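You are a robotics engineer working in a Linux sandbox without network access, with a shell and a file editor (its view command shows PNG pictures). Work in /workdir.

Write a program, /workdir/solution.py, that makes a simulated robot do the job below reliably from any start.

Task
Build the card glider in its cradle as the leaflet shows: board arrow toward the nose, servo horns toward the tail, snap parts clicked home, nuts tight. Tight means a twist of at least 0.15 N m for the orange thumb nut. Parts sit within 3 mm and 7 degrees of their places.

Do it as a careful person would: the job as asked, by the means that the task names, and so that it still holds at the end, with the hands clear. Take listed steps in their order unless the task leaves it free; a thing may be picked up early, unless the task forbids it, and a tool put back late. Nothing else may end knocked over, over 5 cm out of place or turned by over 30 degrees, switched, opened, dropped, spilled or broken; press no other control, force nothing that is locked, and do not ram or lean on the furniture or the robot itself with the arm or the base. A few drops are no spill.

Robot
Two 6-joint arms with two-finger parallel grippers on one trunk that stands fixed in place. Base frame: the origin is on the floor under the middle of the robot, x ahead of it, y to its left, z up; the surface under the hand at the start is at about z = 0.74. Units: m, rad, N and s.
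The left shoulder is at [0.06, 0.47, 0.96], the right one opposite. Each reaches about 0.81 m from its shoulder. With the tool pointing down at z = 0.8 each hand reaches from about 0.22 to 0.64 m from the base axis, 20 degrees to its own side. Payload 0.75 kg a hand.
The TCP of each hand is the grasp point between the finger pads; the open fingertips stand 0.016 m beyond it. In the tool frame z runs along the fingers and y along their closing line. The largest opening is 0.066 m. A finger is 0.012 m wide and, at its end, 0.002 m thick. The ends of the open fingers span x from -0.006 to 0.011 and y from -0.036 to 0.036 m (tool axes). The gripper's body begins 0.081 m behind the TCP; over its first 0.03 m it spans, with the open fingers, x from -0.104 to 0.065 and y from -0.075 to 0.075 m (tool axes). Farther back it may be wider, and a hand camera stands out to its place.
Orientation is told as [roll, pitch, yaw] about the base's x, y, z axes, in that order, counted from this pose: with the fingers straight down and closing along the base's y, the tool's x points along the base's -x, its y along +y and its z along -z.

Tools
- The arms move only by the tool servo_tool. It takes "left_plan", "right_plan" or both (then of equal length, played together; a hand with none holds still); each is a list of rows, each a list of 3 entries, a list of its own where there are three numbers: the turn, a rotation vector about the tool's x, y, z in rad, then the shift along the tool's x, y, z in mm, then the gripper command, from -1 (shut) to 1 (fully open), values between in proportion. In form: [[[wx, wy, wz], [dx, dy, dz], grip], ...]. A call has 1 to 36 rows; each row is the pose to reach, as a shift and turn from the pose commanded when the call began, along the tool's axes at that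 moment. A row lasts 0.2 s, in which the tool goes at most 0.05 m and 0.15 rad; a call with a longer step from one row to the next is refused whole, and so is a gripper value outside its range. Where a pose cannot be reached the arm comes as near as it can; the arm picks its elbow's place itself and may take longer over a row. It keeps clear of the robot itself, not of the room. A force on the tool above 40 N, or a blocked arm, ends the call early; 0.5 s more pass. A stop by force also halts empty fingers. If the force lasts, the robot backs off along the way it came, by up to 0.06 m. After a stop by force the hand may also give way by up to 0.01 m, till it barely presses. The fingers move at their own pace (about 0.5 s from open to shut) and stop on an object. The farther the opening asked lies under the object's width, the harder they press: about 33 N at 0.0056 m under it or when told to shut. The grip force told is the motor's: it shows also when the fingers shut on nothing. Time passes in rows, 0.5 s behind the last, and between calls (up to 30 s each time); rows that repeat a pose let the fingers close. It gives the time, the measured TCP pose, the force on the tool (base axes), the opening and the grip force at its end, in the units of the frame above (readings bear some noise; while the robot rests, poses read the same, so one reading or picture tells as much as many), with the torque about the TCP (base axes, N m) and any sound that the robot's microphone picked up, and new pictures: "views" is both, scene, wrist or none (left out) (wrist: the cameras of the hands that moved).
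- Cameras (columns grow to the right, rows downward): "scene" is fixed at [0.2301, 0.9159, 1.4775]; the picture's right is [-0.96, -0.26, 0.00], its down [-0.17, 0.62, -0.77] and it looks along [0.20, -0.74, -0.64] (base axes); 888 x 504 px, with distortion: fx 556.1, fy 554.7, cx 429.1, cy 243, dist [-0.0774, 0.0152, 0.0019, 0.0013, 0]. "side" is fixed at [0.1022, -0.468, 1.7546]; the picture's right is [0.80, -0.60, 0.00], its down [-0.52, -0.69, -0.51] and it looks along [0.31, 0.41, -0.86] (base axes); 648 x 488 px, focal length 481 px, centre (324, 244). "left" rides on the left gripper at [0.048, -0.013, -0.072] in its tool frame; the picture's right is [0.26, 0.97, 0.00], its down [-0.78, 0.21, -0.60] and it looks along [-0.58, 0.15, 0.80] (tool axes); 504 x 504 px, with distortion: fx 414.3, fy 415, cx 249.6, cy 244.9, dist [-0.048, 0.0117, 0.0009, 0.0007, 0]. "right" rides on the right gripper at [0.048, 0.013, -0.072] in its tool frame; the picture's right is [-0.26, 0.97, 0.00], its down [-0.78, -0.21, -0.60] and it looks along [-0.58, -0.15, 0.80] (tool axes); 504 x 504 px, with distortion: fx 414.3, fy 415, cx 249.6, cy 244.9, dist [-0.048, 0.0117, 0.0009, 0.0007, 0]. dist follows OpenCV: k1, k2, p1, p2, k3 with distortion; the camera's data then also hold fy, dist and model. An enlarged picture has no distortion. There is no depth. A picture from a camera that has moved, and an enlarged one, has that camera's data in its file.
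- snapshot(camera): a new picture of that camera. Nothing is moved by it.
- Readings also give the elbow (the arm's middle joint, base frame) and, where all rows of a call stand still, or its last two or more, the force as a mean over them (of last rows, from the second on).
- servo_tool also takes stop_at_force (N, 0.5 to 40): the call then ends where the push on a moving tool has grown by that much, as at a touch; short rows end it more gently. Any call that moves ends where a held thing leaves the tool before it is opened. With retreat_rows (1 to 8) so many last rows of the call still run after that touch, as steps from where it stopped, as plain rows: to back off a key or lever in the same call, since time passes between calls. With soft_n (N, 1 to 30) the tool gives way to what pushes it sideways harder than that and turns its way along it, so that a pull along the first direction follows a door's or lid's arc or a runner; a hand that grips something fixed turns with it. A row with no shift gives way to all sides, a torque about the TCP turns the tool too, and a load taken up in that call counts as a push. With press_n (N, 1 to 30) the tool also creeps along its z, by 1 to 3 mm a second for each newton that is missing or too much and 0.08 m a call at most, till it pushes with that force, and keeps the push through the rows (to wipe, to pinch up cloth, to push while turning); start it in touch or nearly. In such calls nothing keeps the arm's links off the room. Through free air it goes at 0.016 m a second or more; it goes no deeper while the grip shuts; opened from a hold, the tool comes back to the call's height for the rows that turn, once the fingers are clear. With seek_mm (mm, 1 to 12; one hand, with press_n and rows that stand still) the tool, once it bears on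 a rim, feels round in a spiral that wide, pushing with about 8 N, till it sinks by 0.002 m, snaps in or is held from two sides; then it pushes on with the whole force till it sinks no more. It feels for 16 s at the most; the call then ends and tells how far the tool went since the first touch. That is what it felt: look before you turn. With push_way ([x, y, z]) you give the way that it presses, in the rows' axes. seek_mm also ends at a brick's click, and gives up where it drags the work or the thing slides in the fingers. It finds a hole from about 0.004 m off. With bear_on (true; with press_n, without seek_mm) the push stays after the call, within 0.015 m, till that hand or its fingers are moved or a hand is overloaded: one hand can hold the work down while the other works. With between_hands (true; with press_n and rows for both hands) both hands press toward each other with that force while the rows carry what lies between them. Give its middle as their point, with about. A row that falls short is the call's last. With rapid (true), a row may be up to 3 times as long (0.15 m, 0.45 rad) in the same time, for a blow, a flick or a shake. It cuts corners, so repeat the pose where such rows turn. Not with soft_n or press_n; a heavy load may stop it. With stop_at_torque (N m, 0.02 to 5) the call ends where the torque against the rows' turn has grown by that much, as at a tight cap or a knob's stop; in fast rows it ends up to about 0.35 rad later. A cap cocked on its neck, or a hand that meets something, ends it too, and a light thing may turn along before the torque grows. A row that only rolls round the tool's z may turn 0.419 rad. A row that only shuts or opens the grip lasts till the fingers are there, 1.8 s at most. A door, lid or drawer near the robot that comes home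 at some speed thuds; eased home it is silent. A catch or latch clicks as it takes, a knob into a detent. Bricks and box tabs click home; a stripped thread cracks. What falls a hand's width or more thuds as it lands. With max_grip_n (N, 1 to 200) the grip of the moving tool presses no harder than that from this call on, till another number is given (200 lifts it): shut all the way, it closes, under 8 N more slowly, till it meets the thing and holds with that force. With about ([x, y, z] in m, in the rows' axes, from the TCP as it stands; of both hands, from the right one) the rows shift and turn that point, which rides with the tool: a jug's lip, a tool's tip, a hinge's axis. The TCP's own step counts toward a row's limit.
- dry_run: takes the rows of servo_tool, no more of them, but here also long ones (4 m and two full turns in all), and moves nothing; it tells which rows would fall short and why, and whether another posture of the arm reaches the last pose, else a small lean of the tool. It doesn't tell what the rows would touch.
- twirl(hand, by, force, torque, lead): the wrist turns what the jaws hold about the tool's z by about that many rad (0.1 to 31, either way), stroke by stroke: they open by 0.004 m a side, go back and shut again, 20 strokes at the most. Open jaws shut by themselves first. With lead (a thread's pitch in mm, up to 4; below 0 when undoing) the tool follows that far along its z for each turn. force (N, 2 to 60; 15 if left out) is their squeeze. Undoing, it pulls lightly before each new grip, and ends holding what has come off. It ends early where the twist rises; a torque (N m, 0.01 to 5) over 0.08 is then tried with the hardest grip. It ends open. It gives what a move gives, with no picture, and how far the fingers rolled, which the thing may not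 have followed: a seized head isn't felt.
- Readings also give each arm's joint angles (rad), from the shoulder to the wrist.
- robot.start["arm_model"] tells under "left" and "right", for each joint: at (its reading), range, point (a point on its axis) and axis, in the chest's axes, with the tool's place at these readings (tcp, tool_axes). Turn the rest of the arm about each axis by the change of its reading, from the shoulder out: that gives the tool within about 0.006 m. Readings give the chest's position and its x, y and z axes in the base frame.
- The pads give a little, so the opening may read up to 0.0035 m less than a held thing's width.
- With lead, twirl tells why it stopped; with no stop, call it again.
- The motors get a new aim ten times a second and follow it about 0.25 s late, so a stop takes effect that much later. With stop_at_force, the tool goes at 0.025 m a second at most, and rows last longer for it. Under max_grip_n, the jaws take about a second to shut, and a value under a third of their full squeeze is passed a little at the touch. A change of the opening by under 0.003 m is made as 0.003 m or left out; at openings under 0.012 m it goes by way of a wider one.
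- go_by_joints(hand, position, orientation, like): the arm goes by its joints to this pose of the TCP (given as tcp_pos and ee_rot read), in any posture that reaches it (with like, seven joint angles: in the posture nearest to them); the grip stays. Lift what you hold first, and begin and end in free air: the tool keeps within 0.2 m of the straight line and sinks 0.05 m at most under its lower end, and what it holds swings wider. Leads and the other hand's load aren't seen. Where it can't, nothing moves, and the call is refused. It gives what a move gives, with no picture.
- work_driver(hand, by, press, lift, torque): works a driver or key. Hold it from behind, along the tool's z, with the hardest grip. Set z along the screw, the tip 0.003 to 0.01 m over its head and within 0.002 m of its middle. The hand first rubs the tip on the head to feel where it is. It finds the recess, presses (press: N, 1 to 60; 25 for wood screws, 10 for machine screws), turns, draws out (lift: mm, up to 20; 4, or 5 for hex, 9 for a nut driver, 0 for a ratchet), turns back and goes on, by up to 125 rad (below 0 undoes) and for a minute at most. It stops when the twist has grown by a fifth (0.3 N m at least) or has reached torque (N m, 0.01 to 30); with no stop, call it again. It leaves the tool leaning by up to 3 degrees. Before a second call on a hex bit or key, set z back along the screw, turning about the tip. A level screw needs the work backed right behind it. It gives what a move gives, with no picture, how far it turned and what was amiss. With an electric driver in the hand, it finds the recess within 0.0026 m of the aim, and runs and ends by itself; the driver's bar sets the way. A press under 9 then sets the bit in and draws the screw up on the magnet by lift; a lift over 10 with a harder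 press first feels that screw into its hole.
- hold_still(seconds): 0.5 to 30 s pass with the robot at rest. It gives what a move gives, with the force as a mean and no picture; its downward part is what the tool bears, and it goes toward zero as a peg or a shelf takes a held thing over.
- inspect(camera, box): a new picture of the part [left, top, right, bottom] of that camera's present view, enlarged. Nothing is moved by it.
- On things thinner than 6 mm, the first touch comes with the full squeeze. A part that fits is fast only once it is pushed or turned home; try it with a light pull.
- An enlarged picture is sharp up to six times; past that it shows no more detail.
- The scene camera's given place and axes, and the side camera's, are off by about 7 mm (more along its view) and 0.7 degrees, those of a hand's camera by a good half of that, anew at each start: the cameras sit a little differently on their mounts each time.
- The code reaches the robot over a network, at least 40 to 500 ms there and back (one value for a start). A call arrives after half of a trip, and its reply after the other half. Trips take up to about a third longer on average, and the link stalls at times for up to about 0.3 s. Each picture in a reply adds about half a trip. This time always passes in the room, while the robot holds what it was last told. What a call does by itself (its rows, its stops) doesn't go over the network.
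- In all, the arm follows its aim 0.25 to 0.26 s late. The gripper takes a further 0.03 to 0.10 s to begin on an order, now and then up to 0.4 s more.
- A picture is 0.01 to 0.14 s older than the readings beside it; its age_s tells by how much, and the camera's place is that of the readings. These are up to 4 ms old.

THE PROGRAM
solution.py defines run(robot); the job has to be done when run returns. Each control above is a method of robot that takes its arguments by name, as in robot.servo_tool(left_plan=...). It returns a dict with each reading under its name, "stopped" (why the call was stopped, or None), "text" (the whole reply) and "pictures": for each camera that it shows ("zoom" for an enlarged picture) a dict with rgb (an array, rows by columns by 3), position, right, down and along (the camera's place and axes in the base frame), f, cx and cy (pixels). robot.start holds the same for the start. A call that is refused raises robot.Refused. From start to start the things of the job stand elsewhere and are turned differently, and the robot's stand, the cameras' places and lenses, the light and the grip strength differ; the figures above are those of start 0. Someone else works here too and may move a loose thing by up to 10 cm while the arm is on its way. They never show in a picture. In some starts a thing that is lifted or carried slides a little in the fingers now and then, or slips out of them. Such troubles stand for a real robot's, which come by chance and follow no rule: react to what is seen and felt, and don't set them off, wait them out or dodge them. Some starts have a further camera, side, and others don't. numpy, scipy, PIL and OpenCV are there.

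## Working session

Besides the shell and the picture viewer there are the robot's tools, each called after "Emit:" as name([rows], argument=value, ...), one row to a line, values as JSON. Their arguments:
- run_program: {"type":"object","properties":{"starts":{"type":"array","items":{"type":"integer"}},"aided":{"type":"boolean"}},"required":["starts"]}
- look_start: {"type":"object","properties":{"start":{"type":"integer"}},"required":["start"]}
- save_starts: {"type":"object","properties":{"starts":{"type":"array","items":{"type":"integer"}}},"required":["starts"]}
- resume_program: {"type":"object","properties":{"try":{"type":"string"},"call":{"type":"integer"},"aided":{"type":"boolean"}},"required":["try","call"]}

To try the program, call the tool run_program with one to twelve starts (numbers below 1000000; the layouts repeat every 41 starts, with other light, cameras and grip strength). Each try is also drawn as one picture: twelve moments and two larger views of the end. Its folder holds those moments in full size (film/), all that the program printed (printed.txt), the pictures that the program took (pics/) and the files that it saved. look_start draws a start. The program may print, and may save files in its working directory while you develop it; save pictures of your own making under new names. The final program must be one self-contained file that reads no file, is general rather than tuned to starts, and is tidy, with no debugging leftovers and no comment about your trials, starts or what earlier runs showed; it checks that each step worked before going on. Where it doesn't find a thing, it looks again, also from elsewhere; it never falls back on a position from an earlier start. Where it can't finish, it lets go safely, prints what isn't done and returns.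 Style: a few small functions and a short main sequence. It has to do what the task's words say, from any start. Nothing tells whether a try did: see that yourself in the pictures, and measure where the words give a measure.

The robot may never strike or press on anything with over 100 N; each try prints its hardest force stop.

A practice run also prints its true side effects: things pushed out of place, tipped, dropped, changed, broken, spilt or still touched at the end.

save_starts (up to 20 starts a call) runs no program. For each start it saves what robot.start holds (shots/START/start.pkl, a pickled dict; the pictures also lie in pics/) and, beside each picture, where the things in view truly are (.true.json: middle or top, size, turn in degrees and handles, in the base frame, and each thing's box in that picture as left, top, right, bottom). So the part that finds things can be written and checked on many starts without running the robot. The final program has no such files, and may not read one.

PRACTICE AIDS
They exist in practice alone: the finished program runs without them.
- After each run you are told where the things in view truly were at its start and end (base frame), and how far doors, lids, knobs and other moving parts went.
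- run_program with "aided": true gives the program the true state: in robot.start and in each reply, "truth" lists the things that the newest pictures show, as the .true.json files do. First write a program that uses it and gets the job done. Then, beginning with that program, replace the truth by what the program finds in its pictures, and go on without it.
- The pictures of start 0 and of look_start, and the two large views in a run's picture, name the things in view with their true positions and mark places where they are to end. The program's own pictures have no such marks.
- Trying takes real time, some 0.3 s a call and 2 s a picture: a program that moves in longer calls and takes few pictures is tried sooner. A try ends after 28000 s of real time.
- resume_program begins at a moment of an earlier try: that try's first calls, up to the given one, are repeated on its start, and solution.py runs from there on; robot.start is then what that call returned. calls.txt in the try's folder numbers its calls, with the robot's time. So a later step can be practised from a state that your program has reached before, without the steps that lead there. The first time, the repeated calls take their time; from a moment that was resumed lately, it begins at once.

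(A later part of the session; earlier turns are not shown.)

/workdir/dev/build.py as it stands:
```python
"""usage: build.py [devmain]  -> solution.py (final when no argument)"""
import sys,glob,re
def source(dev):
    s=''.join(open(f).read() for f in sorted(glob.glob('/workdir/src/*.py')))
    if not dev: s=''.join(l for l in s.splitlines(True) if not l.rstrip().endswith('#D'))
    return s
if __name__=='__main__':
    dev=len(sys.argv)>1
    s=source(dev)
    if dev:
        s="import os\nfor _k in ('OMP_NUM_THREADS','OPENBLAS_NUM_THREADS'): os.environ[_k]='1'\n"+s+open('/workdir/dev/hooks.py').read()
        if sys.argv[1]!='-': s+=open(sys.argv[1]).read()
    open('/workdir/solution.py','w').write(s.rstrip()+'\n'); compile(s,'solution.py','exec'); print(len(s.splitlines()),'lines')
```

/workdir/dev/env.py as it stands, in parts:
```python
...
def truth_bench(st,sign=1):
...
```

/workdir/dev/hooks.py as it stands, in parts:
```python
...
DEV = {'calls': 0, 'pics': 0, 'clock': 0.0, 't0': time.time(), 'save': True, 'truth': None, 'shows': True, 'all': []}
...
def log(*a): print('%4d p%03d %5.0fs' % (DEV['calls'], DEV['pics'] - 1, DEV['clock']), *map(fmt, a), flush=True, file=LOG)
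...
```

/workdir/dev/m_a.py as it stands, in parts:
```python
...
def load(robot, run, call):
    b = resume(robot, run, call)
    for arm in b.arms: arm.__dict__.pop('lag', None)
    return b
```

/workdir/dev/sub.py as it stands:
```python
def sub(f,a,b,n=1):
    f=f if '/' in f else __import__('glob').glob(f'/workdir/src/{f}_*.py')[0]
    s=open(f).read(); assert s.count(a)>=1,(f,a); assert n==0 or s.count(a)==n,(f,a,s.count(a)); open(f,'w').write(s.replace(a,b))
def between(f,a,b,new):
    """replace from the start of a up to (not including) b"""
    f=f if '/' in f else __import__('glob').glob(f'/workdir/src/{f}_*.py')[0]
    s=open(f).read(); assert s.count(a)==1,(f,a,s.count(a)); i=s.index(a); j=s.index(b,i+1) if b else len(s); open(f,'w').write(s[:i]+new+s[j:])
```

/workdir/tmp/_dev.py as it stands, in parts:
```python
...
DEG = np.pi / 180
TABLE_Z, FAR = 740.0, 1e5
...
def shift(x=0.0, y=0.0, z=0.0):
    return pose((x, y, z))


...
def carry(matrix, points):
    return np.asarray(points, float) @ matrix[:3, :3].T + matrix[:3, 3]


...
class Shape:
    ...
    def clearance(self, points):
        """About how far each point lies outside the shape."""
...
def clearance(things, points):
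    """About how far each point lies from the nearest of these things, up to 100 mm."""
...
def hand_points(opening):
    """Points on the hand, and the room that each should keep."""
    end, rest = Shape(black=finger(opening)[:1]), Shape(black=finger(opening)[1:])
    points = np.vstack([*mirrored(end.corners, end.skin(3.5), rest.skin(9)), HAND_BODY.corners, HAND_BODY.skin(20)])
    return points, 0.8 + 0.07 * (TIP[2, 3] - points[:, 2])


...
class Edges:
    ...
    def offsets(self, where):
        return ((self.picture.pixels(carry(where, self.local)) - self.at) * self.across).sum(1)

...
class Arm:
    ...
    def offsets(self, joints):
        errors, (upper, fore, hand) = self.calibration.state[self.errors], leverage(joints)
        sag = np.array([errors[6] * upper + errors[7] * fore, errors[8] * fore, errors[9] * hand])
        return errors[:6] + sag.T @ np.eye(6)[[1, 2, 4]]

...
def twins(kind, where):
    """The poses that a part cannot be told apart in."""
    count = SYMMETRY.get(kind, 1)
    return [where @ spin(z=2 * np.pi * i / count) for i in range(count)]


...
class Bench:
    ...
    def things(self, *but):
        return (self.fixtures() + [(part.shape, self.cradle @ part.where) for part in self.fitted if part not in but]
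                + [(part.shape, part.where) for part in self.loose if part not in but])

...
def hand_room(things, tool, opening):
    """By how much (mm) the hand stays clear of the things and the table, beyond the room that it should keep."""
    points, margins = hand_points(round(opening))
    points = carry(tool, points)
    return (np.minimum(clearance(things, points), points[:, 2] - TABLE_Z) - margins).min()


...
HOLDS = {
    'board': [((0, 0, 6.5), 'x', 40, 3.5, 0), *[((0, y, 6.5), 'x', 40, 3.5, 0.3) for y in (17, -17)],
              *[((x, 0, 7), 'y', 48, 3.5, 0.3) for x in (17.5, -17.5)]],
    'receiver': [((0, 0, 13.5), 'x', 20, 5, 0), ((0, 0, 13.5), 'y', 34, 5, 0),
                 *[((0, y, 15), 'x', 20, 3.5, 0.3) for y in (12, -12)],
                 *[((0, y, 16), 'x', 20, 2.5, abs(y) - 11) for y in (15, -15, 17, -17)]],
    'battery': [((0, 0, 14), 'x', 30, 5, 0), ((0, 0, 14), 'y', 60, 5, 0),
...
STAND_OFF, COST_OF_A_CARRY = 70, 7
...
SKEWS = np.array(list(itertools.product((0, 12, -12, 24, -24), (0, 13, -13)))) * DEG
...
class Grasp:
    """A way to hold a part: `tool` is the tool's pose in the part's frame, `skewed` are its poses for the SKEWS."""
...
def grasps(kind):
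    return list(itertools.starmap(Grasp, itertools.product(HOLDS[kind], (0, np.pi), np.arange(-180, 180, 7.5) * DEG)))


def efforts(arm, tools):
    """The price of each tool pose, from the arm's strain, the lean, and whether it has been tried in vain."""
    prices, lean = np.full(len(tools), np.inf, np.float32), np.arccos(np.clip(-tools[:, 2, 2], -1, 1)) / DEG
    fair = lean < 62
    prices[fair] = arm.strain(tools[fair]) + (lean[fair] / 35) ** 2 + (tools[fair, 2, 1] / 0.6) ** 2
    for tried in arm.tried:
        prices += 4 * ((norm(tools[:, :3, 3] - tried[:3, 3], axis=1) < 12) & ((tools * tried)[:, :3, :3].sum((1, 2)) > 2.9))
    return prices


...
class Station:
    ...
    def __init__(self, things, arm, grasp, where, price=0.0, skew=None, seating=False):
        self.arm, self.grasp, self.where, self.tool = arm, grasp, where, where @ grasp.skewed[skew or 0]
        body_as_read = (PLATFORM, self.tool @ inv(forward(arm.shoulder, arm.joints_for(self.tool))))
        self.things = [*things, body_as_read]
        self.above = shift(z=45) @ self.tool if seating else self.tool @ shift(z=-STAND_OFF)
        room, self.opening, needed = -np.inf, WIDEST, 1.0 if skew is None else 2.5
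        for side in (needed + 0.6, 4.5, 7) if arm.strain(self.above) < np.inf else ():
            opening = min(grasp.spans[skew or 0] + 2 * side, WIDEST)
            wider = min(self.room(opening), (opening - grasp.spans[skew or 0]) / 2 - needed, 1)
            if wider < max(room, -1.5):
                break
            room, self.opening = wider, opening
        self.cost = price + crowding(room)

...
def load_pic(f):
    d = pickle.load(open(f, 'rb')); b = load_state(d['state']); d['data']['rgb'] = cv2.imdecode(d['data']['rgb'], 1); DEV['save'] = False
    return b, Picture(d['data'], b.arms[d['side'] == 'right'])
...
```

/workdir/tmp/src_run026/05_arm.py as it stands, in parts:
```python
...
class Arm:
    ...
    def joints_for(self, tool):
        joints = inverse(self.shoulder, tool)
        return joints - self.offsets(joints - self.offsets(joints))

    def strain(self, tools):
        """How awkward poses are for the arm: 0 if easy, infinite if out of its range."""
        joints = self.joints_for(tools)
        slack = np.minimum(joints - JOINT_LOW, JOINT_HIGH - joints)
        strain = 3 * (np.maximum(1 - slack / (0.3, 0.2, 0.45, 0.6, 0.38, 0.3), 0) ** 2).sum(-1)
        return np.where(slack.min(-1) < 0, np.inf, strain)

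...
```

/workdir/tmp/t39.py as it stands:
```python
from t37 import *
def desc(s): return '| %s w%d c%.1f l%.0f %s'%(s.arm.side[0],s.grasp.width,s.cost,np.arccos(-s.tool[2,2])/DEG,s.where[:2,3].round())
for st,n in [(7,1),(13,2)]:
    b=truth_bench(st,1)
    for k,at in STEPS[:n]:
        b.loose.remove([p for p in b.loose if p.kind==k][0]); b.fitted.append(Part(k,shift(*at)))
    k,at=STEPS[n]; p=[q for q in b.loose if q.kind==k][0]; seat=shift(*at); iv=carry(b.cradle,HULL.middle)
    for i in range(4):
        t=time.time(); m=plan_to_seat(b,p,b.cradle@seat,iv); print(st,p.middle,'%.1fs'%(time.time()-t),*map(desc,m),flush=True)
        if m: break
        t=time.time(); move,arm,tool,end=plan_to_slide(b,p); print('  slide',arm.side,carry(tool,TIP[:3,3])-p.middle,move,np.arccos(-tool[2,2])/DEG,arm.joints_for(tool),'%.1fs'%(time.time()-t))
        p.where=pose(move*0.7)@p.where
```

```bash
cd /workdir; sed -n 1,135p src/05_arm.py
```

```text
# ---------------------------------------------------------------- the arms

UPPER_ARM, FOREARM, HAND, ELBOW_OFFSET = 305.9, 300.0, 199.7, 0.1974
DOWN = spin(y=np.pi)
JOINT_LOW = np.array([-2.6, -1.6, 0.65, -1.7, 0.29, -2.95])
JOINT_HIGH = np.array([2.6, 1.205, 2.85, 1.7, 2.1, 2.95])
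# How far (rad) friction keeps each joint behind its aim, and how far the weight of each link bends it.
FRICTION = np.array([2.5, 14, 6, 3, 3, 3]) / 1000
SAG = np.array([[0, 20, 0, 0, 0, 0], [0, 5, 9.5, 0, 0, 0], [0, 0, 3, 0, 3, 0]]) / 1000
STIFFNESS = np.array([75, 265, 227, 30, 100, 10]) * 1000.0
# Spread of an arm's errors: joint offsets, sag under gravity, and the seat of its camera.
ARM_ERRORS = np.r_[np.array([1.5, 1, 1, 3.5, 1.5, 3.5, 0.4, 0.4, 0.5, 0.5]) * DEG, 2.5, 2.5, 5, np.full(3, 0.4 * DEG)]


def forward(shoulder, joints):
    heading, lift, elbow, twist, pitch, roll = joints
    return (pose(shoulder) @ spin(z=heading) @ spin(y=lift + ELBOW_OFFSET) @ shift(z=UPPER_ARM)
            @ spin(y=elbow - ELBOW_OFFSET) @ spin(z=twist) @ shift(z=FOREARM) @ spin(y=pitch)
            @ spin(z=roll) @ shift(z=HAND))


def inverse(shoulder, tools):
    """Joint angles (elbow up, wrist bent down) for tool poses; a far pose leaves the elbow straight."""
    x, y, z = (tools[..., :3, 3] - HAND * tools[..., :3, 2] - shoulder).T
    heading = np.arctan2(y, x)
    bend = np.arccos(np.minimum((x * x + y * y + z * z - UPPER_ARM ** 2 - FOREARM ** 2) / (2 * UPPER_ARM * FOREARM), 1))
    lean = np.arctan2(np.hypot(x, y), z) - np.arctan2(FOREARM * np.sin(bend), UPPER_ARM + FOREARM * np.cos(bend))
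    a, b, c = (tools[..., row, :3].T for row in range(3))
    a, b = np.cos(heading) * a + np.sin(heading) * b, np.cos(heading) * b - np.sin(heading) * a
    a, c = np.cos(lean + bend) * a - np.sin(lean + bend) * c, np.sin(lean + bend) * a + np.cos(lean + bend) * c
    return np.array([heading, lean - ELBOW_OFFSET, bend + ELBOW_OFFSET, np.arctan2(b[2], a[2]),
                     np.arctan2(np.hypot(a[2], b[2]), c[2]), np.arctan2(c[1], -c[0])]).T


def leverage(joints):
    """How far upper arm, forearm and hand stand out sideways, as shares of their lengths."""
    _, lift, elbow, _, pitch, _ = joints.T
    return np.sin([lift + ELBOW_OFFSET, lift + elbow, lift + elbow + pitch])


def idle_aim(joints):
    """The aims at which the motors just bear the arm's weight at these angles."""
    return joints - leverage(joints) @ SAG


class Calibration:
    """A Kalman filter over the cradle's place (x, y, heading) and the errors of both arms."""

    def __init__(self):
        self.reset()

    def reset(self):
        self.state = np.r_[450.0, 0.0, -np.pi / 2, np.zeros(2 * len(ARM_ERRORS))]
        self.spread = np.diag(np.r_[80, 80, 5 * DEG, ARM_ERRORS, ARM_ERRORS] ** 2)

    def cradle(self):
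        return shift(*self.state[:2], TABLE_Z) @ spin(z=self.state[2])

    def slopes(self, predict):
        """How the pose that predict() gives moves with each number of the state."""
        state, here, columns = self.state, predict(), []
        for self.state in state + np.eye(len(state)) * 1e-4:
            columns.append(gap(here, predict()) * 1e4)
        self.state = state
        return np.array(columns).T

    def doubt(self, predict):
        slopes = self.slopes(predict)
        return slopes @ self.spread @ slopes.T

    def learn(self, predict, measured, spread):
        """Takes in a measurement of the pose that predict() gives, unless it is far from believable."""
        before = self.state
        for _ in range(3):
            slopes = self.slopes(predict)
            surprise = gap(predict(), measured) + slopes @ (self.state - before)
            weight = inv(slopes @ self.spread @ slopes.T + spread)
            gain = self.spread @ slopes.T @ weight
            self.state = before + gain @ surprise
        if surprise @ weight @ surprise > 60:
            self.state = before
            return False
        self.spread = self.spread - gain @ slopes @ self.spread
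        self.spread = (self.spread + self.spread.T) / 2
        return True


class Arm:
    """One arm. `joints` are as read, `aim` as commanded; poses of the tool are true ones."""

    def __init__(self, robot, side, calibration):
        self.robot, self.side, self.calibration = robot, side, calibration
        self.sign = 1 if side == 'left' else -1
        self.shoulder = np.array([60.0, 470.0 * self.sign, 960.0])
        self.errors = np.arange(len(ARM_ERRORS)) + 3 + len(ARM_ERRORS) * (side == 'right')
        self.read(robot.start)
        camera = robot.start['pictures'][side]
        axes = Rotation.from_matrix(np.array([camera['right'], camera['down'], camera['along']]).T).as_matrix()
        self.seat = inv(forward(self.shoulder, self.joints)) @ pose(1000 * np.array(camera['position']), axes)
        self.held, self.held_width, self.grasp, self.in_hand = None, 0.0, None, None
        self.grip, self.table_tint, self.tried = WIDEST, None, []
        self.parked, self.snapped, self.halted = False, False, False
        self.resync()

    def read(self, reply):
        axes = Rotation.from_euler('xyz', reply[self.side + '_ee_rot']).as_matrix()
        self.joints = inverse(self.shoulder, pose(1000 * np.array(reply[self.side + '_tcp_pos']), axes) @ DOWN)
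        self.opening, self.lift = 1000 * reply[self.side + '_gripper_width'], reply[self.side + '_force'][2]
        self.torque, self.posture = np.array(reply[self.side + '_ft_torque']), reply[self.side + '_joint angles']
        return reply

    def offsets(self, joints):
        errors, (upper, fore, hand) = self.calibration.state[self.errors], leverage(joints)
        sag = np.array([errors[6] * upper + errors[7] * fore, errors[8] * fore, errors[9] * hand])
        return errors[:6] + sag.T @ np.eye(6)[[1, 2, 4]]

    def tool_at(self, joints):
        return forward(self.shoulder, joints + self.offsets(joints))

    def mount(self):
        return self.seat @ nudge(self.calibration.state[self.errors][10:])

    def camera_at(self, joints):
        return self.tool_at(joints) @ self.mount()

    @property
    def tool(self):
        return self.tool_at(self.joints)

    def joints_for(self, tool):
        joints = inverse(self.shoulder, tool)
        return joints - self.offsets(joints - self.offsets(joints))

    def strain(self, tools):
        """How awkward poses are for the arm: 0 if easy, infinite if out of its range."""
```

```bash
cd /workdir; cat > tmp/t47.py <<'E'
from t37 import *
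for st,k in [(7,'receiver'),(13,'battery')]:
 b=truth_bench(st,1)
 p=[q for q in b.loose if q.kind==k][0]; b.loose=[p]; th=b.things(p); rows=[]
 holds=HOLDS[k][:4]+([((0,y,15),'x',20,3.5,False) for y in (-6,-9,-14)] if st==7 else [])
 for h in holds:
  rows=[]
  for arm in b.arms:
    for flip in (0,np.pi):
      for lean in np.arange(-67.5,68,3.75):
        g=Grasp(h,flip,lean*DEG); tools=p.where@g.skewed; e=efforts(arm,tools)
        for s in np.flatnonzero(e<np.inf):
            op=min(g.spans[s]+6.2,66)
            rows.append((hand_room(th,tools[s],op),arm.side,flip,SKEWS[s]/DEG,e[s],arm.strain(tools[s]@shift(z=-STAND_OFF)),arm.strain(tools[s]@shift(z=-35)),np.arccos(-tools[s][2,2])/DEG,arm.joints_for(tools[s]),arm.joints_for(tools[s]@shift(z=-STAND_OFF))))
  print(h)
  for r in sorted(rows,key=lambda r:-r[0])[:4]: print('      ',*map(fmt,r))
E
timeout 500 dev/py tmp/t47.py | cut -c1-200; sed -n 135,150p src/05_arm.py
```

```text
((0, 0, 13.5), 'x', 20, 5, 0)
((0, 0, 13.5), 'y', 34, 5, 0)
       -7.51 left 0 [-24.  13.] 5.38 2.650091551972438 2.112368021318523 42.90 [-0.69 1.14 0.83 | 7.85 24.31 8.67] [-0.69 0.85 1.23 | 11.48 17.92 4.57]
       -7.53 left 0 [-24. -13.] 6.63 0.5012843055388118 0.6862690136521729 46.45 [-0.56 1.20 0.75 | -41.18 32.77 39.52] [-0.52 0.91 1.16 | -51.53 29.49 52.92]
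       -7.84 left 0 [-24.   0.] 5.33 2.607510848369831 2.1746341474665254 45.00 [-0.62 1.14 0.86 | -24.52 23.36 32.33] [-0.60 0.86 1.26 | -35.35 18.09 44.52]
       -7.85 left 0 [-12. -13.] 5.68 1.4345482376428236 1.2253799260804292 42.90 [-0.61 1.17 0.78 | -23.58 28.71 13.82] [-0.59 0.88 1.19 | -31.78 23.33 23.61]
((0, 12, 15), 'x', 20, 3.5, 0.3)
((0, -12, 15), 'x', 20, 3.5, 0.3)
       -5.42 right 3.14 [-12. -13.] 9.95 inf inf 46.45 [0.72 1.20 0.75 | -1.61 21.87 163.98] [0.72 0.89 1.21 | -2.92 13.01 165.38]
       -7.90 right 0 [  0. -13.] 9.07 inf inf 52.50 [0.66 1.20 0.80 | 39.61 17.69 -46.96] [0.63 0.90 1.27 | 70.64 13.09 -79.82]
((0, -6, 15), 'x', 20, 3.5, False)
((0, -9, 15), 'x', 20, 3.5, False)
       -11.70 right 3.14 [  0. -13.] 9.33 inf inf 52.50 [0.66 1.20 0.81 | 41.31 17.03 131.26] [0.64 0.91 1.28 | 74.23 12.81 96.50]
((0, -14, 15), 'x', 20, 3.5, False)
       -3.48 right 3.14 [  0. -13.] 8.06 inf 2.9349027475540326 48.75 [0.66 1.20 0.78 | 30.20 21.39 142.13] [0.64 0.90 1.24 | 49.57 15.33 121.08]
       -3.67 right 3.14 [-12. -13.] 9.52 inf inf 46.45 [0.72 1.19 0.77 | -1.49 21.22 163.83] [0.72 0.89 1.22 | -2.71 12.65 165.12]
       -5.27 right 0 [12.  0.] 8.70 3.2913450865728504 2.8164417448512653 53.45 [0.64 1.20 0.81 | 50.43 20.10 -75.41] [0.60 0.91 1.27 | 77.16 17.41 -104.63]
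       -7.06 right 0 [  0. -13.] 8.75 inf inf 52.50 [0.66 1.19 0.82 | 40.96 17.30 -48.42] [0.63 0.89 1.28 | 72.08 13.07 -81.36]
((0, 0, 14), 'x', 30, 5, 0)
       -3.72 left 3.14 [24. 13.] 7.83 inf 2.8867297661026554 46.45 [-0.72 1.19 0.76 | -13.72 22.54 -0.40] [-0.71 0.89 1.21 | -23.22 14.63 9.91]
       -7.80 left 3.14 [ 12. -13.] 7.89 inf 2.626409418974979 46.45 [-0.79 1.20 0.75 | 18.14 23.53 -5.48] [-0.81 0.89 1.21 | 29.61 15.98 -18.06]
       -8.25 left 3.14 [ 12. -13.] 7.95 inf 2.8138402961219677 50.76 [-0.68 1.19 0.81 | -40.57 20.69 34.65] [-0.65 0.89 1.26 | -63.50 16.38 59.68]
       -8.58 left 3.14 [12.  0.] 7.86 2.887742646382122 2.3840980789932216 45.00 [-0.73 1.20 0.72 | -10.30 25.27 13.72] [-0.72 0.89 1.18 | -16.54 17.03 20.65]
((0, 0, 14), 'y', 60, 5, 0)
       0.66 right 0 [-24.  13.] 4.49 0.013601750982519988 0.4125350322441135 32.45 [0.73 1.15 0.74 | -11.78 41.00 46.00] [0.75 0.87 1.08 | -13.57 37.47 48.75]
       -0.89 right 3.14 [-24.  13.] 5.54 0.10942564384595685 0.76830838816576 29.09 [0.72 1.17 0.68 | -7.34 45.58 -137.80] [0.73 0.90 1.01 | -8.28 42.17 -136.21]
       -1.09 right 0 [-24.  13.] 3.18 0.24148105145517895 0.27218844900773664 35.89 [0.74 1.11 0.83 | -18.21 35.34 52.30] [0.77 0.85 1.16 | -21.33 32.21 56.70]
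       -2.39 right 0 [-12.  13.] 3.84 0.0769444980592352 0.31766966773872235 32.45 [0.69 1.13 0.77 | -0.14 38.63 25.04] [0.69 0.86 1.11 | -0.17 34.90 25.07]
((0, 18, 14), 'x', 30, 5, 0.3)
       -6.94 left 3.14 [ 24. -13.] 6.46 0.419607139991361 0.646284363567793 42.90 [-0.83 1.19 0.73 | 31.99 34.54 -27.73] [-0.87 0.90 1.13 | 40.01 30.25 -38.27]
       -7.44 left 3.14 [24.  0.] 4.93 1.7363272120986406 1.406820457647931 41.25 [-0.77 1.15 0.80 | 11.70 27.72 -16.59] [-0.78 0.86 1.20 | 16.00 21.82 -21.65]
       -7.80 left 3.14 [ 24. -13.] 5.30 1.190536954627456 1.0709853404895913 46.45 [-0.83 1.15 0.84 | 39.90 27.92 -35.79] [-0.87 0.88 1.23 | 51.44 24.67 -49.82]
       -7.93 left 3.14 [24.  0.] 6.52 0.5036776747851777 0.7973197010266975 37.50 [-0.77 1.19 0.68 | 8.40 35.83 -13.24] [-0.78 0.89 1.10 | 10.79 29.47 -16.34]
((0, -18, 14), 'x', 30, 5, 0.3)
        """How awkward poses are for the arm: 0 if easy, infinite if out of its range."""
        joints = self.joints_for(tools)
        slack = np.minimum(joints - JOINT_LOW, JOINT_HIGH - joints)
        strain = 3 * (np.maximum(1 - slack / (0.3, 0.2, 0.45, 0.6, 0.38, 0.3), 0) ** 2).sum(-1)
        return np.where(slack.min(-1) < 0, np.inf, strain)

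    def play(self, aims, views='none', **options):
        """One call of the servo through these joint aims."""
        start = forward(self.shoulder, self.aim)
        steps = [gap(start, forward(self.shoulder, aim)) for aim in aims]
        rows = [[step[3:].tolist(), step[:3].tolist(), float(2 * self.grip / WIDEST - 1)] for step in steps]
        reply = self.read(self.robot.servo_tool(**{self.side + '_plan': rows}, views=views, **options))
        self.aim, self.halted = aims[-1], bool(reply['stopped']) or 'as far as the arm can' in reply['text']
        self.snapped |= any(line.startswith('heard') and 'snap' in line for line in reply['text'].splitlines())
        if self.halted:
            self.resync()
```

```bash
cd /workdir; cat > tmp/t49.py <<'E'
from t37 import *
b=truth_bench(7,1); k='receiver'
p=[q for q in b.loose if q.kind==k][0]; th=b.things(p); arm=b.arms[1]; rows=[]
for y in (-9,-11,-12,-13,-14):
  rows=[]
  for flip in (0,np.pi):
    for lean in np.arange(-57,58,1.5):
      if abs(lean)<40: continue
      g=Grasp(((0,y,15),'x',20,3.5,0),flip,lean*DEG); tools=p.where@g.skewed; e=efforts(arm,tools)
      for s in np.flatnonzero(e<np.inf):
        op=g.spans[s]+6.2; pts,mar=hand_points(round(op)); P=carry(tools[s],pts)
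        c=clearance(th,P)-mar; t=P[:,2]-TABLE_Z-mar; i=np.argmin(np.minimum(c,t))
        rows.append((min(c[i],t[i]),'table' if t[i]<c[i] else 'thing',mar[i],pts[i],P[i],'| other',c.min(),t.min(),flip,lean,SKEWS[s]/DEG,e[s],arm.strain(tools[s]@shift(z=-STAND_OFF)),arm.strain(shift(z=40)@tools[s]@shift(z=-40))))
  print(y)
  for r in sorted(rows,key=lambda r:-r[0])[:5]: print('      ',*map(fmt,r))
E
timeout 500 dev/py tmp/t49.py | cut -c1-200; python - <<'E'
import pickle
s=pickle.load(open('/workdir/shots/7/start.pkl','rb'))
print([j['range'] for j in s['arm_model']['right']['joints']] if 'joints' in s['arm_model']['right'] else s['arm_model']['right'])
E
```

```text
-9
       -8.58 thing 1.28 [-3.82 21.82  9.07] [599.85  32.29 760.19] | other -8.58 4.12 0 -46.50 [ 12. -13.] 9.72 inf inf
       -11.70 table 8.78 [-106.  -32.  -98.] [496.52 -85.92 737.08] | other -9.09 -11.70 3.14 -52.50 [  0. -13.] 9.33 inf inf
-11
       -7.57 table 8.78 [-106.  -32.  -98.] [495.4  -88.09 741.21] | other -7.13 -7.57 3.14 -51.00 [  0. -13.] 8.78 inf 2.8515023174014136
       -8.32 thing 7.59 [ 32.  76. -81.] [499.73 -11.07 791.15] | other -8.32 3.69 0 -52.50 [  0. -13.] 9.24 inf inf
       -11.70 table 8.78 [-106.  -32.  -98.] [495.67 -87.74 737.08] | other -8.25 -11.70 3.14 -52.50 [  0. -13.] 9.01 inf inf
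-12
       -4.69 thing 7.59 [-25. -76. -81.] [500.44 -10.52 795.9 ] | other -4.69 -3.43 3.14 -49.50 [  0. -13.] 8.46 inf 2.360966041432611
       -5.42 thing 1.28 [ 10.   -21.82   9.07] [598.31  29.13 758.93] | other -5.42 1.71 3.14 -45.00 [-12. -13.] 9.95 inf 3.823144529619908
       -7.57 table 8.78 [-106.  -32.  -98.] [494.97 -88.99 741.21] | other -7.13 -7.57 3.14 -51.00 [  0. -13.] 8.61 inf 2.881431368888486
       -7.90 thing 7.59 [ 32.  76. -81.] [499.31 -11.97 791.15] | other -7.90 3.69 0 -52.50 [  0. -13.] 9.07 inf inf
-13
       -4.58 thing 0.80 [  8.6 -18.8  16. ] [603.65  28.78 753.87] | other -4.58 1.71 3.14 -45.00 [-12. -13.] 9.73 inf 3.839941452753763
       -4.69 thing 7.59 [-25. -76. -81.] [500.02 -11.43 795.9 ] | other -4.69 -3.43 3.14 -49.50 [  0. -13.] 8.28 inf 2.390958054056128
       -6.97 thing 7.59 [ 32.  76. -81.] [499.47 -12.13 793.62] | other -6.97 6.30 0 -51.00 [  0. -13.] 8.76 inf 2.6290093347710295
       -7.48 thing 7.59 [ 32.  76. -81.] [498.89 -12.88 791.15] | other -7.48 3.69 0 -52.50 [  0. -13.] 8.91 inf inf
       -7.57 table 8.78 [-106.  -32.  -98.] [494.55 -89.9  741.21] | other -7.13 -7.57 3.14 -51.00 [  0. -13.] 8.45 inf 2.9108437490938774
-14
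       -2.28 thing 7.59 [-25. -76. -81.] [500.27 -11.48 798.31] | other -2.28 0.71 3.14 -48.00 [  0. -13.] 8.06 inf 1.9135853991348202
       -3.67 thing 0.80 [  8.6 -18.8  16. ] [603.22  27.87 753.87] | other -3.67 1.71 3.14 -45.00 [-12. -13.] 9.52 inf 3.858136744544658
       -4.69 thing 7.59 [-25. -76. -81.] [499.6  -12.34 795.9 ] | other -4.69 -3.43 3.14 -49.50 [  0. -13.] 8.11 inf 2.421946145699832
       -6.97 thing 7.59 [ 32.  76. -81.] [499.05 -13.04 793.62] | other -6.97 6.30 0 -51.00 [  0. -13.] 8.58 inf 2.658805838020355
       -7.06 thing 7.59 [ 32.  76. -81.] [498.47 -13.79 791.15] | other -7.06 3.69 0 -52.50 [  0. -13.] 8.75 inf inf
{'at': [0.92345, 0.37053, 0.0, 1.33622, 0.00209, 1.44985, 0.91665], 'range': [[-3.05433, 3.05433], [-1.81514, 1.22173], [0.0, 0.0], [0.03491, 3.10669], [-3.05433, 3.05433], [-1.8326, 2.19911], [-3.05433, 3.05433]], 'point': [[0.06, -0.47, -0.0481], [0.06, -0.47, 0.0], [0.06, -0.47, 0.0], [0.159, -0.3391, 0.2581], [0.2785, -0.181, 0.231], [0.3382, -0.102, 0.2175], [0.3371, -0.1031, 0.1127]], 'axis': [[0.0, 0.0, 1.0], [-0.7977, 0.6031, 0.0], [0.0, 0.0, 0.0], [-0.7977, 0.6031, 0.0], [0.5975, 0.7903, -0.1354], [-0.7975, 0.6033, 0.0021], [-0.0106, -0.0105, -0.9999]], 'slides': [False, False, False, False, False, False, False], 'tcp': [0.3362, -0.1041, 0.0177], 'tool_axes': [[-0.9999, -0.0056, 0.0099], [-0.0057, 0.9999, -0.0104], [-0.0098, -0.0105, -0.9999]]}
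```

```bash
cd /workdir; dev/py - <<'E'
from sub import *
sub('08',"""*[((0, y, 15), 'x', 20, 3.5, 0.3) for y in (12, -12)],
                 *[((0, y, 16), 'x', 20, 2.5, abs(y) - 11) for y in (15, -15, 17, -17)]],""","""*[((0, y, 15), 'x', 20, 3.5, 0.3 if abs(y) < 13 else 3) for y in (12, -12, 14.5, -14.5)]],""")
between('08',"    return list(itertools.starmap(Grasp","def efforts","""    \"\"\"All the ways to hold a kind of part; the dear holds are for the edge of reach, where the lean has to be just so.\"\"\"
    return [Grasp(hold, flip, lean * DEG) for hold in HOLDS[kind] for flip in (0, np.pi)
            for lean in (np.arange(-180, 180, 7.5) if hold[4] < 1 else np.arange(-54, 55, 1.5))]


""")
sub('08',"""        self.above = shift(z=45) @ self.tool if seating else self.tool @ shift(z=-STAND_OFF)
""","""        self.above = shift(z=45) @ self.tool if seating else self.tool @ shift(z=-STAND_OFF)
        if grasp.price > 1:
            self.above = shift(z=35) @ self.tool @ shift(z=-40)
""")
E
cat > dev/m_7.py <<'E'

_cp = checkpoint
def checkpoint(bench, name):
    _cp(bench, name); DEV['n'] = DEV.get('n', 0) + (name == 'trouble')
    if name == 'battery' or DEV['n'] > 2: raise KeyboardInterrupt
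def slide(bench, part):
    log('NO PLAN'); raise KeyboardInterrupt
_run2 = run
def run(robot):
    try: _run2(robot)
    except KeyboardInterrupt: pass
E
cat dev/hooks.py | tail -42; python dev/build.py dev/m_7.py; timeout 500 dev/py tmp/t39.py | cut -c1-200
```

```text
    b.loose, b.fitted = [load_part(p) for p in d['loose']], [load_part(p) for p in d['fitted']]; b.arms = []
    for s in d['arms']:
        a = Arm.__new__(Arm); a.tried = []; a.halted = False; a.__dict__.update(s); a.held = load_part(a.held); a.robot = robot; g = s.get('grasp'); a.grasp = g and Grasp.__new__(Grasp); g and a.grasp.__dict__.update(g); a.calibration = b.calibration; b.arms.append(a)
    DEV.update(d['dev']); DEV['bench'] = b
    return b
def checkpoint(b, tag=''):
    os.makedirs('ck', exist_ok=True); pickle.dump(dump_state(b), open('ck/c%d.pkl' % DEV['calls'], 'wb')); log('CHECKPOINT', tag, 'real %.0f cpu %.0f' % (time.time() - DEV['t0'], time.process_time()))
_binit = Bench.__init__
def _bench(self, robot):
    _binit(self, Spy(robot)); DEV['bench'] = self; DEV['truth'] = robot.start.get('truth')
Bench.__init__ = _bench
def load_pic(f):
    d = pickle.load(open(f, 'rb')); b = load_state(d['state']); d['data']['rgb'] = cv2.imdecode(d['data']['rgb'], 1); DEV['save'] = False
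    return b, Picture(d['data'], b.arms[d['side'] == 'right'])
NAMES = {'glider control board': 'board', 'glider receiver': 'receiver', 'glider battery': 'battery', 'glider tail boom': 'boom', 'glider servo': 'servo', 'card tailplane': 'tailplane', 'card tail fin': 'fin', 'left card wing': 'left wing', 'right card wing': 'right wing', 'orange thumb nut': 'nut', 'clear glider hatch': 'hatch', 'glider nose': 'nose'}
def truth_error(p, truth):
    ts = [t for t in truth if NAMES.get(t['name']) == p.kind]
    if not ts: return None
    t = min(ts, key=lambda t: norm(1000 * np.array(t['centre']) - p.middle)); m = 360 / SYMMETRY.get(p.kind, 1)
    return np.r_[p.middle - 1000 * np.array(t['centre']), (np.arctan2(p.where[1, 0], p.where[0, 0]) / DEG - t['yaw'] + m / 2) % m - m / 2, np.arccos(np.clip(p.where[2, 2], -1, 1)) / DEG - t['tilt']]

_play = Arm.play
TRACE = open('trace.pkl', 'ab') if '/runs/' in os.getcwd() else None
def _traced(self, aims, views='none', **options):
    before, was = self.joints, self.aim; r = _play(self, aims, views, **options)
    if TRACE: pickle.dump({'call': DEV['calls'], 'side': self.side, 'was': was, 'aims': np.array(aims), 'before': before, 'joints': self.joints, 'q': r[self.side + '_joint angles'], 'F': r[self.side + '_force'], 'T': r[self.side + '_ft_torque'], 'clock': r['clock'], 'opt': options, 'w': self.opening, 'tag': DEV.get('tag')}, TRACE); TRACE.flush()
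    return r
Arm.play = _traced
def load_trace(run):
    out = []; f = open(f'/workdir/runs/{run}/trace.pkl', 'rb')
    while True:
        try: out.append(pickle.load(f))
        except EOFError: return out
def resume(robot, run, call):
    return load_state(pickle.load(open(f'/workdir/runs/{run}/ck/c{call}.pkl', 'rb')), Spy(robot))

_run = run
def run(robot):
    import traceback
    try: _run(robot)
    except Exception: log(traceback.format_exc()); print('CRASH')
    checkpoint(DEV['bench'], 'end')
2134 lines
7 [622.  26. 750.] 12.5s
  slide right [-2.05 -5.56 13.94] [  3.82 -21.67   0.  ] 52.00000000000001 [0.67 1.19 0.79 0.61 0.31 2.42] 6.8s
7 [624.67  10.83 750.  ] 2.4s | r w20 c9.7 l46 [625.  11.] | r w20 c2.0 l45 [ 390. -100.] | l w20 c2.6 l23 [ 390. -100.] | l w20 c1.6 l23 [460. 114.]
13 [594. -29. 751.] 6.4s
  slide right [ 3.43  1.94 14.08] [ -8.68 -49.24   0.  ] 38.000000000000014 [ 0.73  1.07  0.9  -0.26  0.54  0.39] 24.9s
13 [587.92 -63.47 751.  ] 5.3s | r w30 c8.8 l32 [588. -63.] | r w30 c2.1 l30 [410. -38.]
```

```bash
cd /workdir; ls runs/027_start7/rec | sed -n 28,32p; ls -d runs/*_start7; cat > tmp/t49.py <<'E'
from t37 import *
k='receiver'
bs=[truth_bench(7,1),load_pic('/workdir/runs/027_start7/rec/p030.pkl')[0]]
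for b in bs:
 p=[q for q in b.loose if q.kind==k][0]; th=b.things(p); arm=b.arms[1]; print(p.where[:3,3],b.calibration.state[:3],arm.offsets(arm.joints)/DEG)
 for y in (-12,-13,-14.5,-16):
  rows=[]
  for flip in (0,np.pi):
    for lean in np.arange(-54,55,1.5):
      if abs(lean)<40: continue
      g=Grasp(((0,y,15),'x',20,3.5,0),flip,lean*DEG); tools=twins(k,p.where); tools=max(tools,key=lambda w:w[1,1])@g.skewed; e=efforts(arm,tools)
      for s in np.flatnonzero(e<np.inf):
        op=g.spans[s]+6.2; pts,mar=hand_points(round(op)); P=carry(tools[s],pts)
        c=clearance(th,P)-mar; t=P[:,2]-TABLE_Z-mar; i=np.argmin(np.minimum(c,t))
        rows.append((min(c[i],t[i]),'table' if t[i]<c[i] else 'thing',mar[i],P[i],flip,lean,SKEWS[s]/DEG,e[s],arm.strain(tools[s]@shift(z=-STAND_OFF)),arm.strain(shift(z=35)@tools[s]@shift(z=-40))))
  print(y)
  for r in sorted(rows,key=lambda r:-r[0])[:3]: print('      ',*map(fmt,r))
E
timeout 500 dev/py tmp/t49.py | cut -c1-200
```

```text
p027.pkl
p028.pkl
p029.pkl
p030.pkl
p031.pkl
runs/018_start7
runs/025_start7
runs/026_start7
runs/027_start7
[622.  26. 740.] [460.    60.    -1.57] [0. 0. 0. 0. 0. 0.]
-12
       -4.69 thing 7.59 [500.44 -10.52 795.9 ] 3.14 -49.50 [  0. -13.] 8.46 inf 2.462500141972165
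       -5.42 thing 1.28 [598.31  29.13 758.93] 3.14 -45.00 [-12. -13.] 9.95 inf 3.963692350634723
       -7.57 table 8.78 [494.97 -88.99 741.21] 3.14 -51.00 [  0. -13.] 8.61 inf 2.9813904205276276
-13
       -4.58 thing 0.80 [603.65  28.78 753.87] 3.14 -45.00 [-12. -13.] 9.73 inf 3.9817357143298806
       -4.69 thing 7.59 [500.02 -11.43 795.9 ] 3.14 -49.50 [  0. -13.] 8.28 inf 2.492699683531221
       -6.97 thing 7.59 [499.47 -12.13 793.62] 0 -51.00 [  0. -13.] 8.76 inf 2.730841176172251
-14.5
       -2.28 thing 7.59 [500.06 -11.93 798.31] 3.14 -48.00 [  0. -13.] 7.96 inf 2.0247541471472643
       -3.46 thing 7.59 [494.87  -6.72 784.69] 3.14 -45.00 [-12. -13.] 9.42 inf 4.011355314180954
       -3.82 thing 7.59 [495.23  -5.38 786.92] 3.14 -43.50 [-12. -13.] 9.79 inf 3.7560388667072386
-16
       -0.33 thing 0.80 [604.74  24.53 758.28] 3.14 -46.50 [  0. -13.] 7.75 2.629799146444234 1.5921705651085942
       -1.78 table 8.78 [ 520.45 -118.38  747.  ] 3.14 -46.50 [12.  0.] 7.96 2.5325807018739277 1.6175538028296845
       -2.28 thing 7.59 [499.42 -13.29 798.31] 3.14 -48.00 [  0. -13.] 7.68 inf 2.066047508367057
[619.7   13.52 740.16] [459.25  51.54  -1.58] [-0.24  0.26  0.05 -2.64  2.21  1.76]
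-12
       2.47 table 0.80 [595.54   3.49 743.27] 3.14 -48.00 [24. 13.] 7.43 2.7972939620626187 1.8258861598346718
       2.46 thing 0.80 [594.59  11.41 749.29] 0 -46.50 [24. 13.] 7.75 2.5153247208395837 1.5301845332026707
       2.46 thing 0.80 [594.59  11.41 749.29] 3.14 -46.50 [24. 13.] 7.41 2.6525946802991154 1.6396171893272675
-13
       2.57 table 0.80 [595.03   2.51 743.37] 0 -46.50 [24. 13.] 7.54 2.5454595581308785 1.547253999563437
       2.57 table 0.80 [595.03   2.51 743.37] 3.14 -46.50 [24. 13.] 7.23 2.681225389601957 1.6617355868949422
       2.48 table 0.80 [595.09   2.6  743.28] 3.14 -48.00 [24. 13.] 7.26 2.8211405311242617 1.850471058222768
-14.5
       2.59 table 0.80 [594.36   1.16 743.39] 3.14 -46.50 [24. 13.] 6.98 2.7235961136411206 1.6974954736994559
       2.59 table 0.80 [594.36   1.16 743.39] 0 -46.50 [24. 13.] 7.25 2.590150670629388 1.575775331002954
       2.49 table 0.80 [594.42   1.26 743.29] 3.14 -48.00 [24. 13.] 7.03 2.856187317761911 1.889563327494694
-16
       2.60 table 0.80 [593.69  -0.18 743.4 ] 0 -46.50 [24. 13.] 6.98 2.6342143110961436 1.6076563729979796
       2.60 table 0.80 [593.69  -0.18 743.4 ] 3.14 -46.50 [24. 13.] 6.75 2.7652630932868796 1.7362311726984512
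       2.51 table 0.80 [593.75  -0.08 743.31] 3.14 -48.00 [24. 13.] 6.82 2.890357019212865 1.9312050401353718
```

```bash
cd /workdir; cp tmp/src_run026/08_plan.py src/08_plan.py; diff -rq src tmp/src_run026; grep -n "class Bench" -A22 src/06_bench.py; grep -n "class Part" -A14 src/*.py | cut -c1-170
```

```text
Files src/10_nut.py and tmp/src_run026/10_nut.py differ
65:class Bench:
66-    """The arms and all that is known to be on the table; fitted parts are kept in the cradle's frame."""
67-
68-    def __init__(self, robot):
69-        self.robot, self.calibration = robot, Calibration()
70-        self.arms = [Arm(robot, side, self.calibration) for side in ('left', 'right')]
71-        self.loose, self.fitted, self.refuted, self.leaflet, self.cradle_found = [], [], [], None, False
72-
73-    @property
74-    def cradle(self):
75-        return self.calibration.cradle()
76-
77-    def fixtures(self):
78-        return ([(PLATFORM, np.eye(4))] + [(HULL, self.cradle), (STAND, self.cradle)] * self.cradle_found
79-                + [(LEAFLET, self.leaflet)] * (self.leaflet is not None))
80-
81-    def missing(self):
82-        """The kinds of which not all parts are accounted for."""
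83-        known = [part.kind for part in self.loose + self.fitted + [arm.held for arm in self.arms] if part]
84-        return [kind for kind in KINDS if known.count(kind) < KINDS[kind][0]]
85-
86-    def things(self, *but):
87-        return (self.fixtures() + [(part.shape, self.cradle @ part.where) for part in self.fitted if part not in but]
src/06_bench.py:48:class Part:
src/06_bench.py-49-    """A part as sighted: `score` tells how well it agreed with the picture, `extent` how much edge it showed,
src/06_bench.py-50-    `heading_checked` whether a second view has told its front from its back."""
src/06_bench.py-51-
src/06_bench.py-52-    def __init__(self, kind, where, score=1.0, extent=0):
src/06_bench.py-53-        self.kind, self.shape, self.where, self.score, self.extent = kind, SHAPES[kind], where, score, extent
src/06_bench.py-54-        self.heading_checked = False
src/06_bench.py-55-
src/06_bench.py-56-    @property
src/06_bench.py-57-    def evidence(self):
src/06_bench.py-58-        return self.score * (self.score * self.extent) ** 0.3
src/06_bench.py-59-
src/06_bench.py-60-    @property
src/06_bench.py-61-    def middle(self):
src/06_bench.py-62-        return carry(self.where, self.shape.middle)
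```

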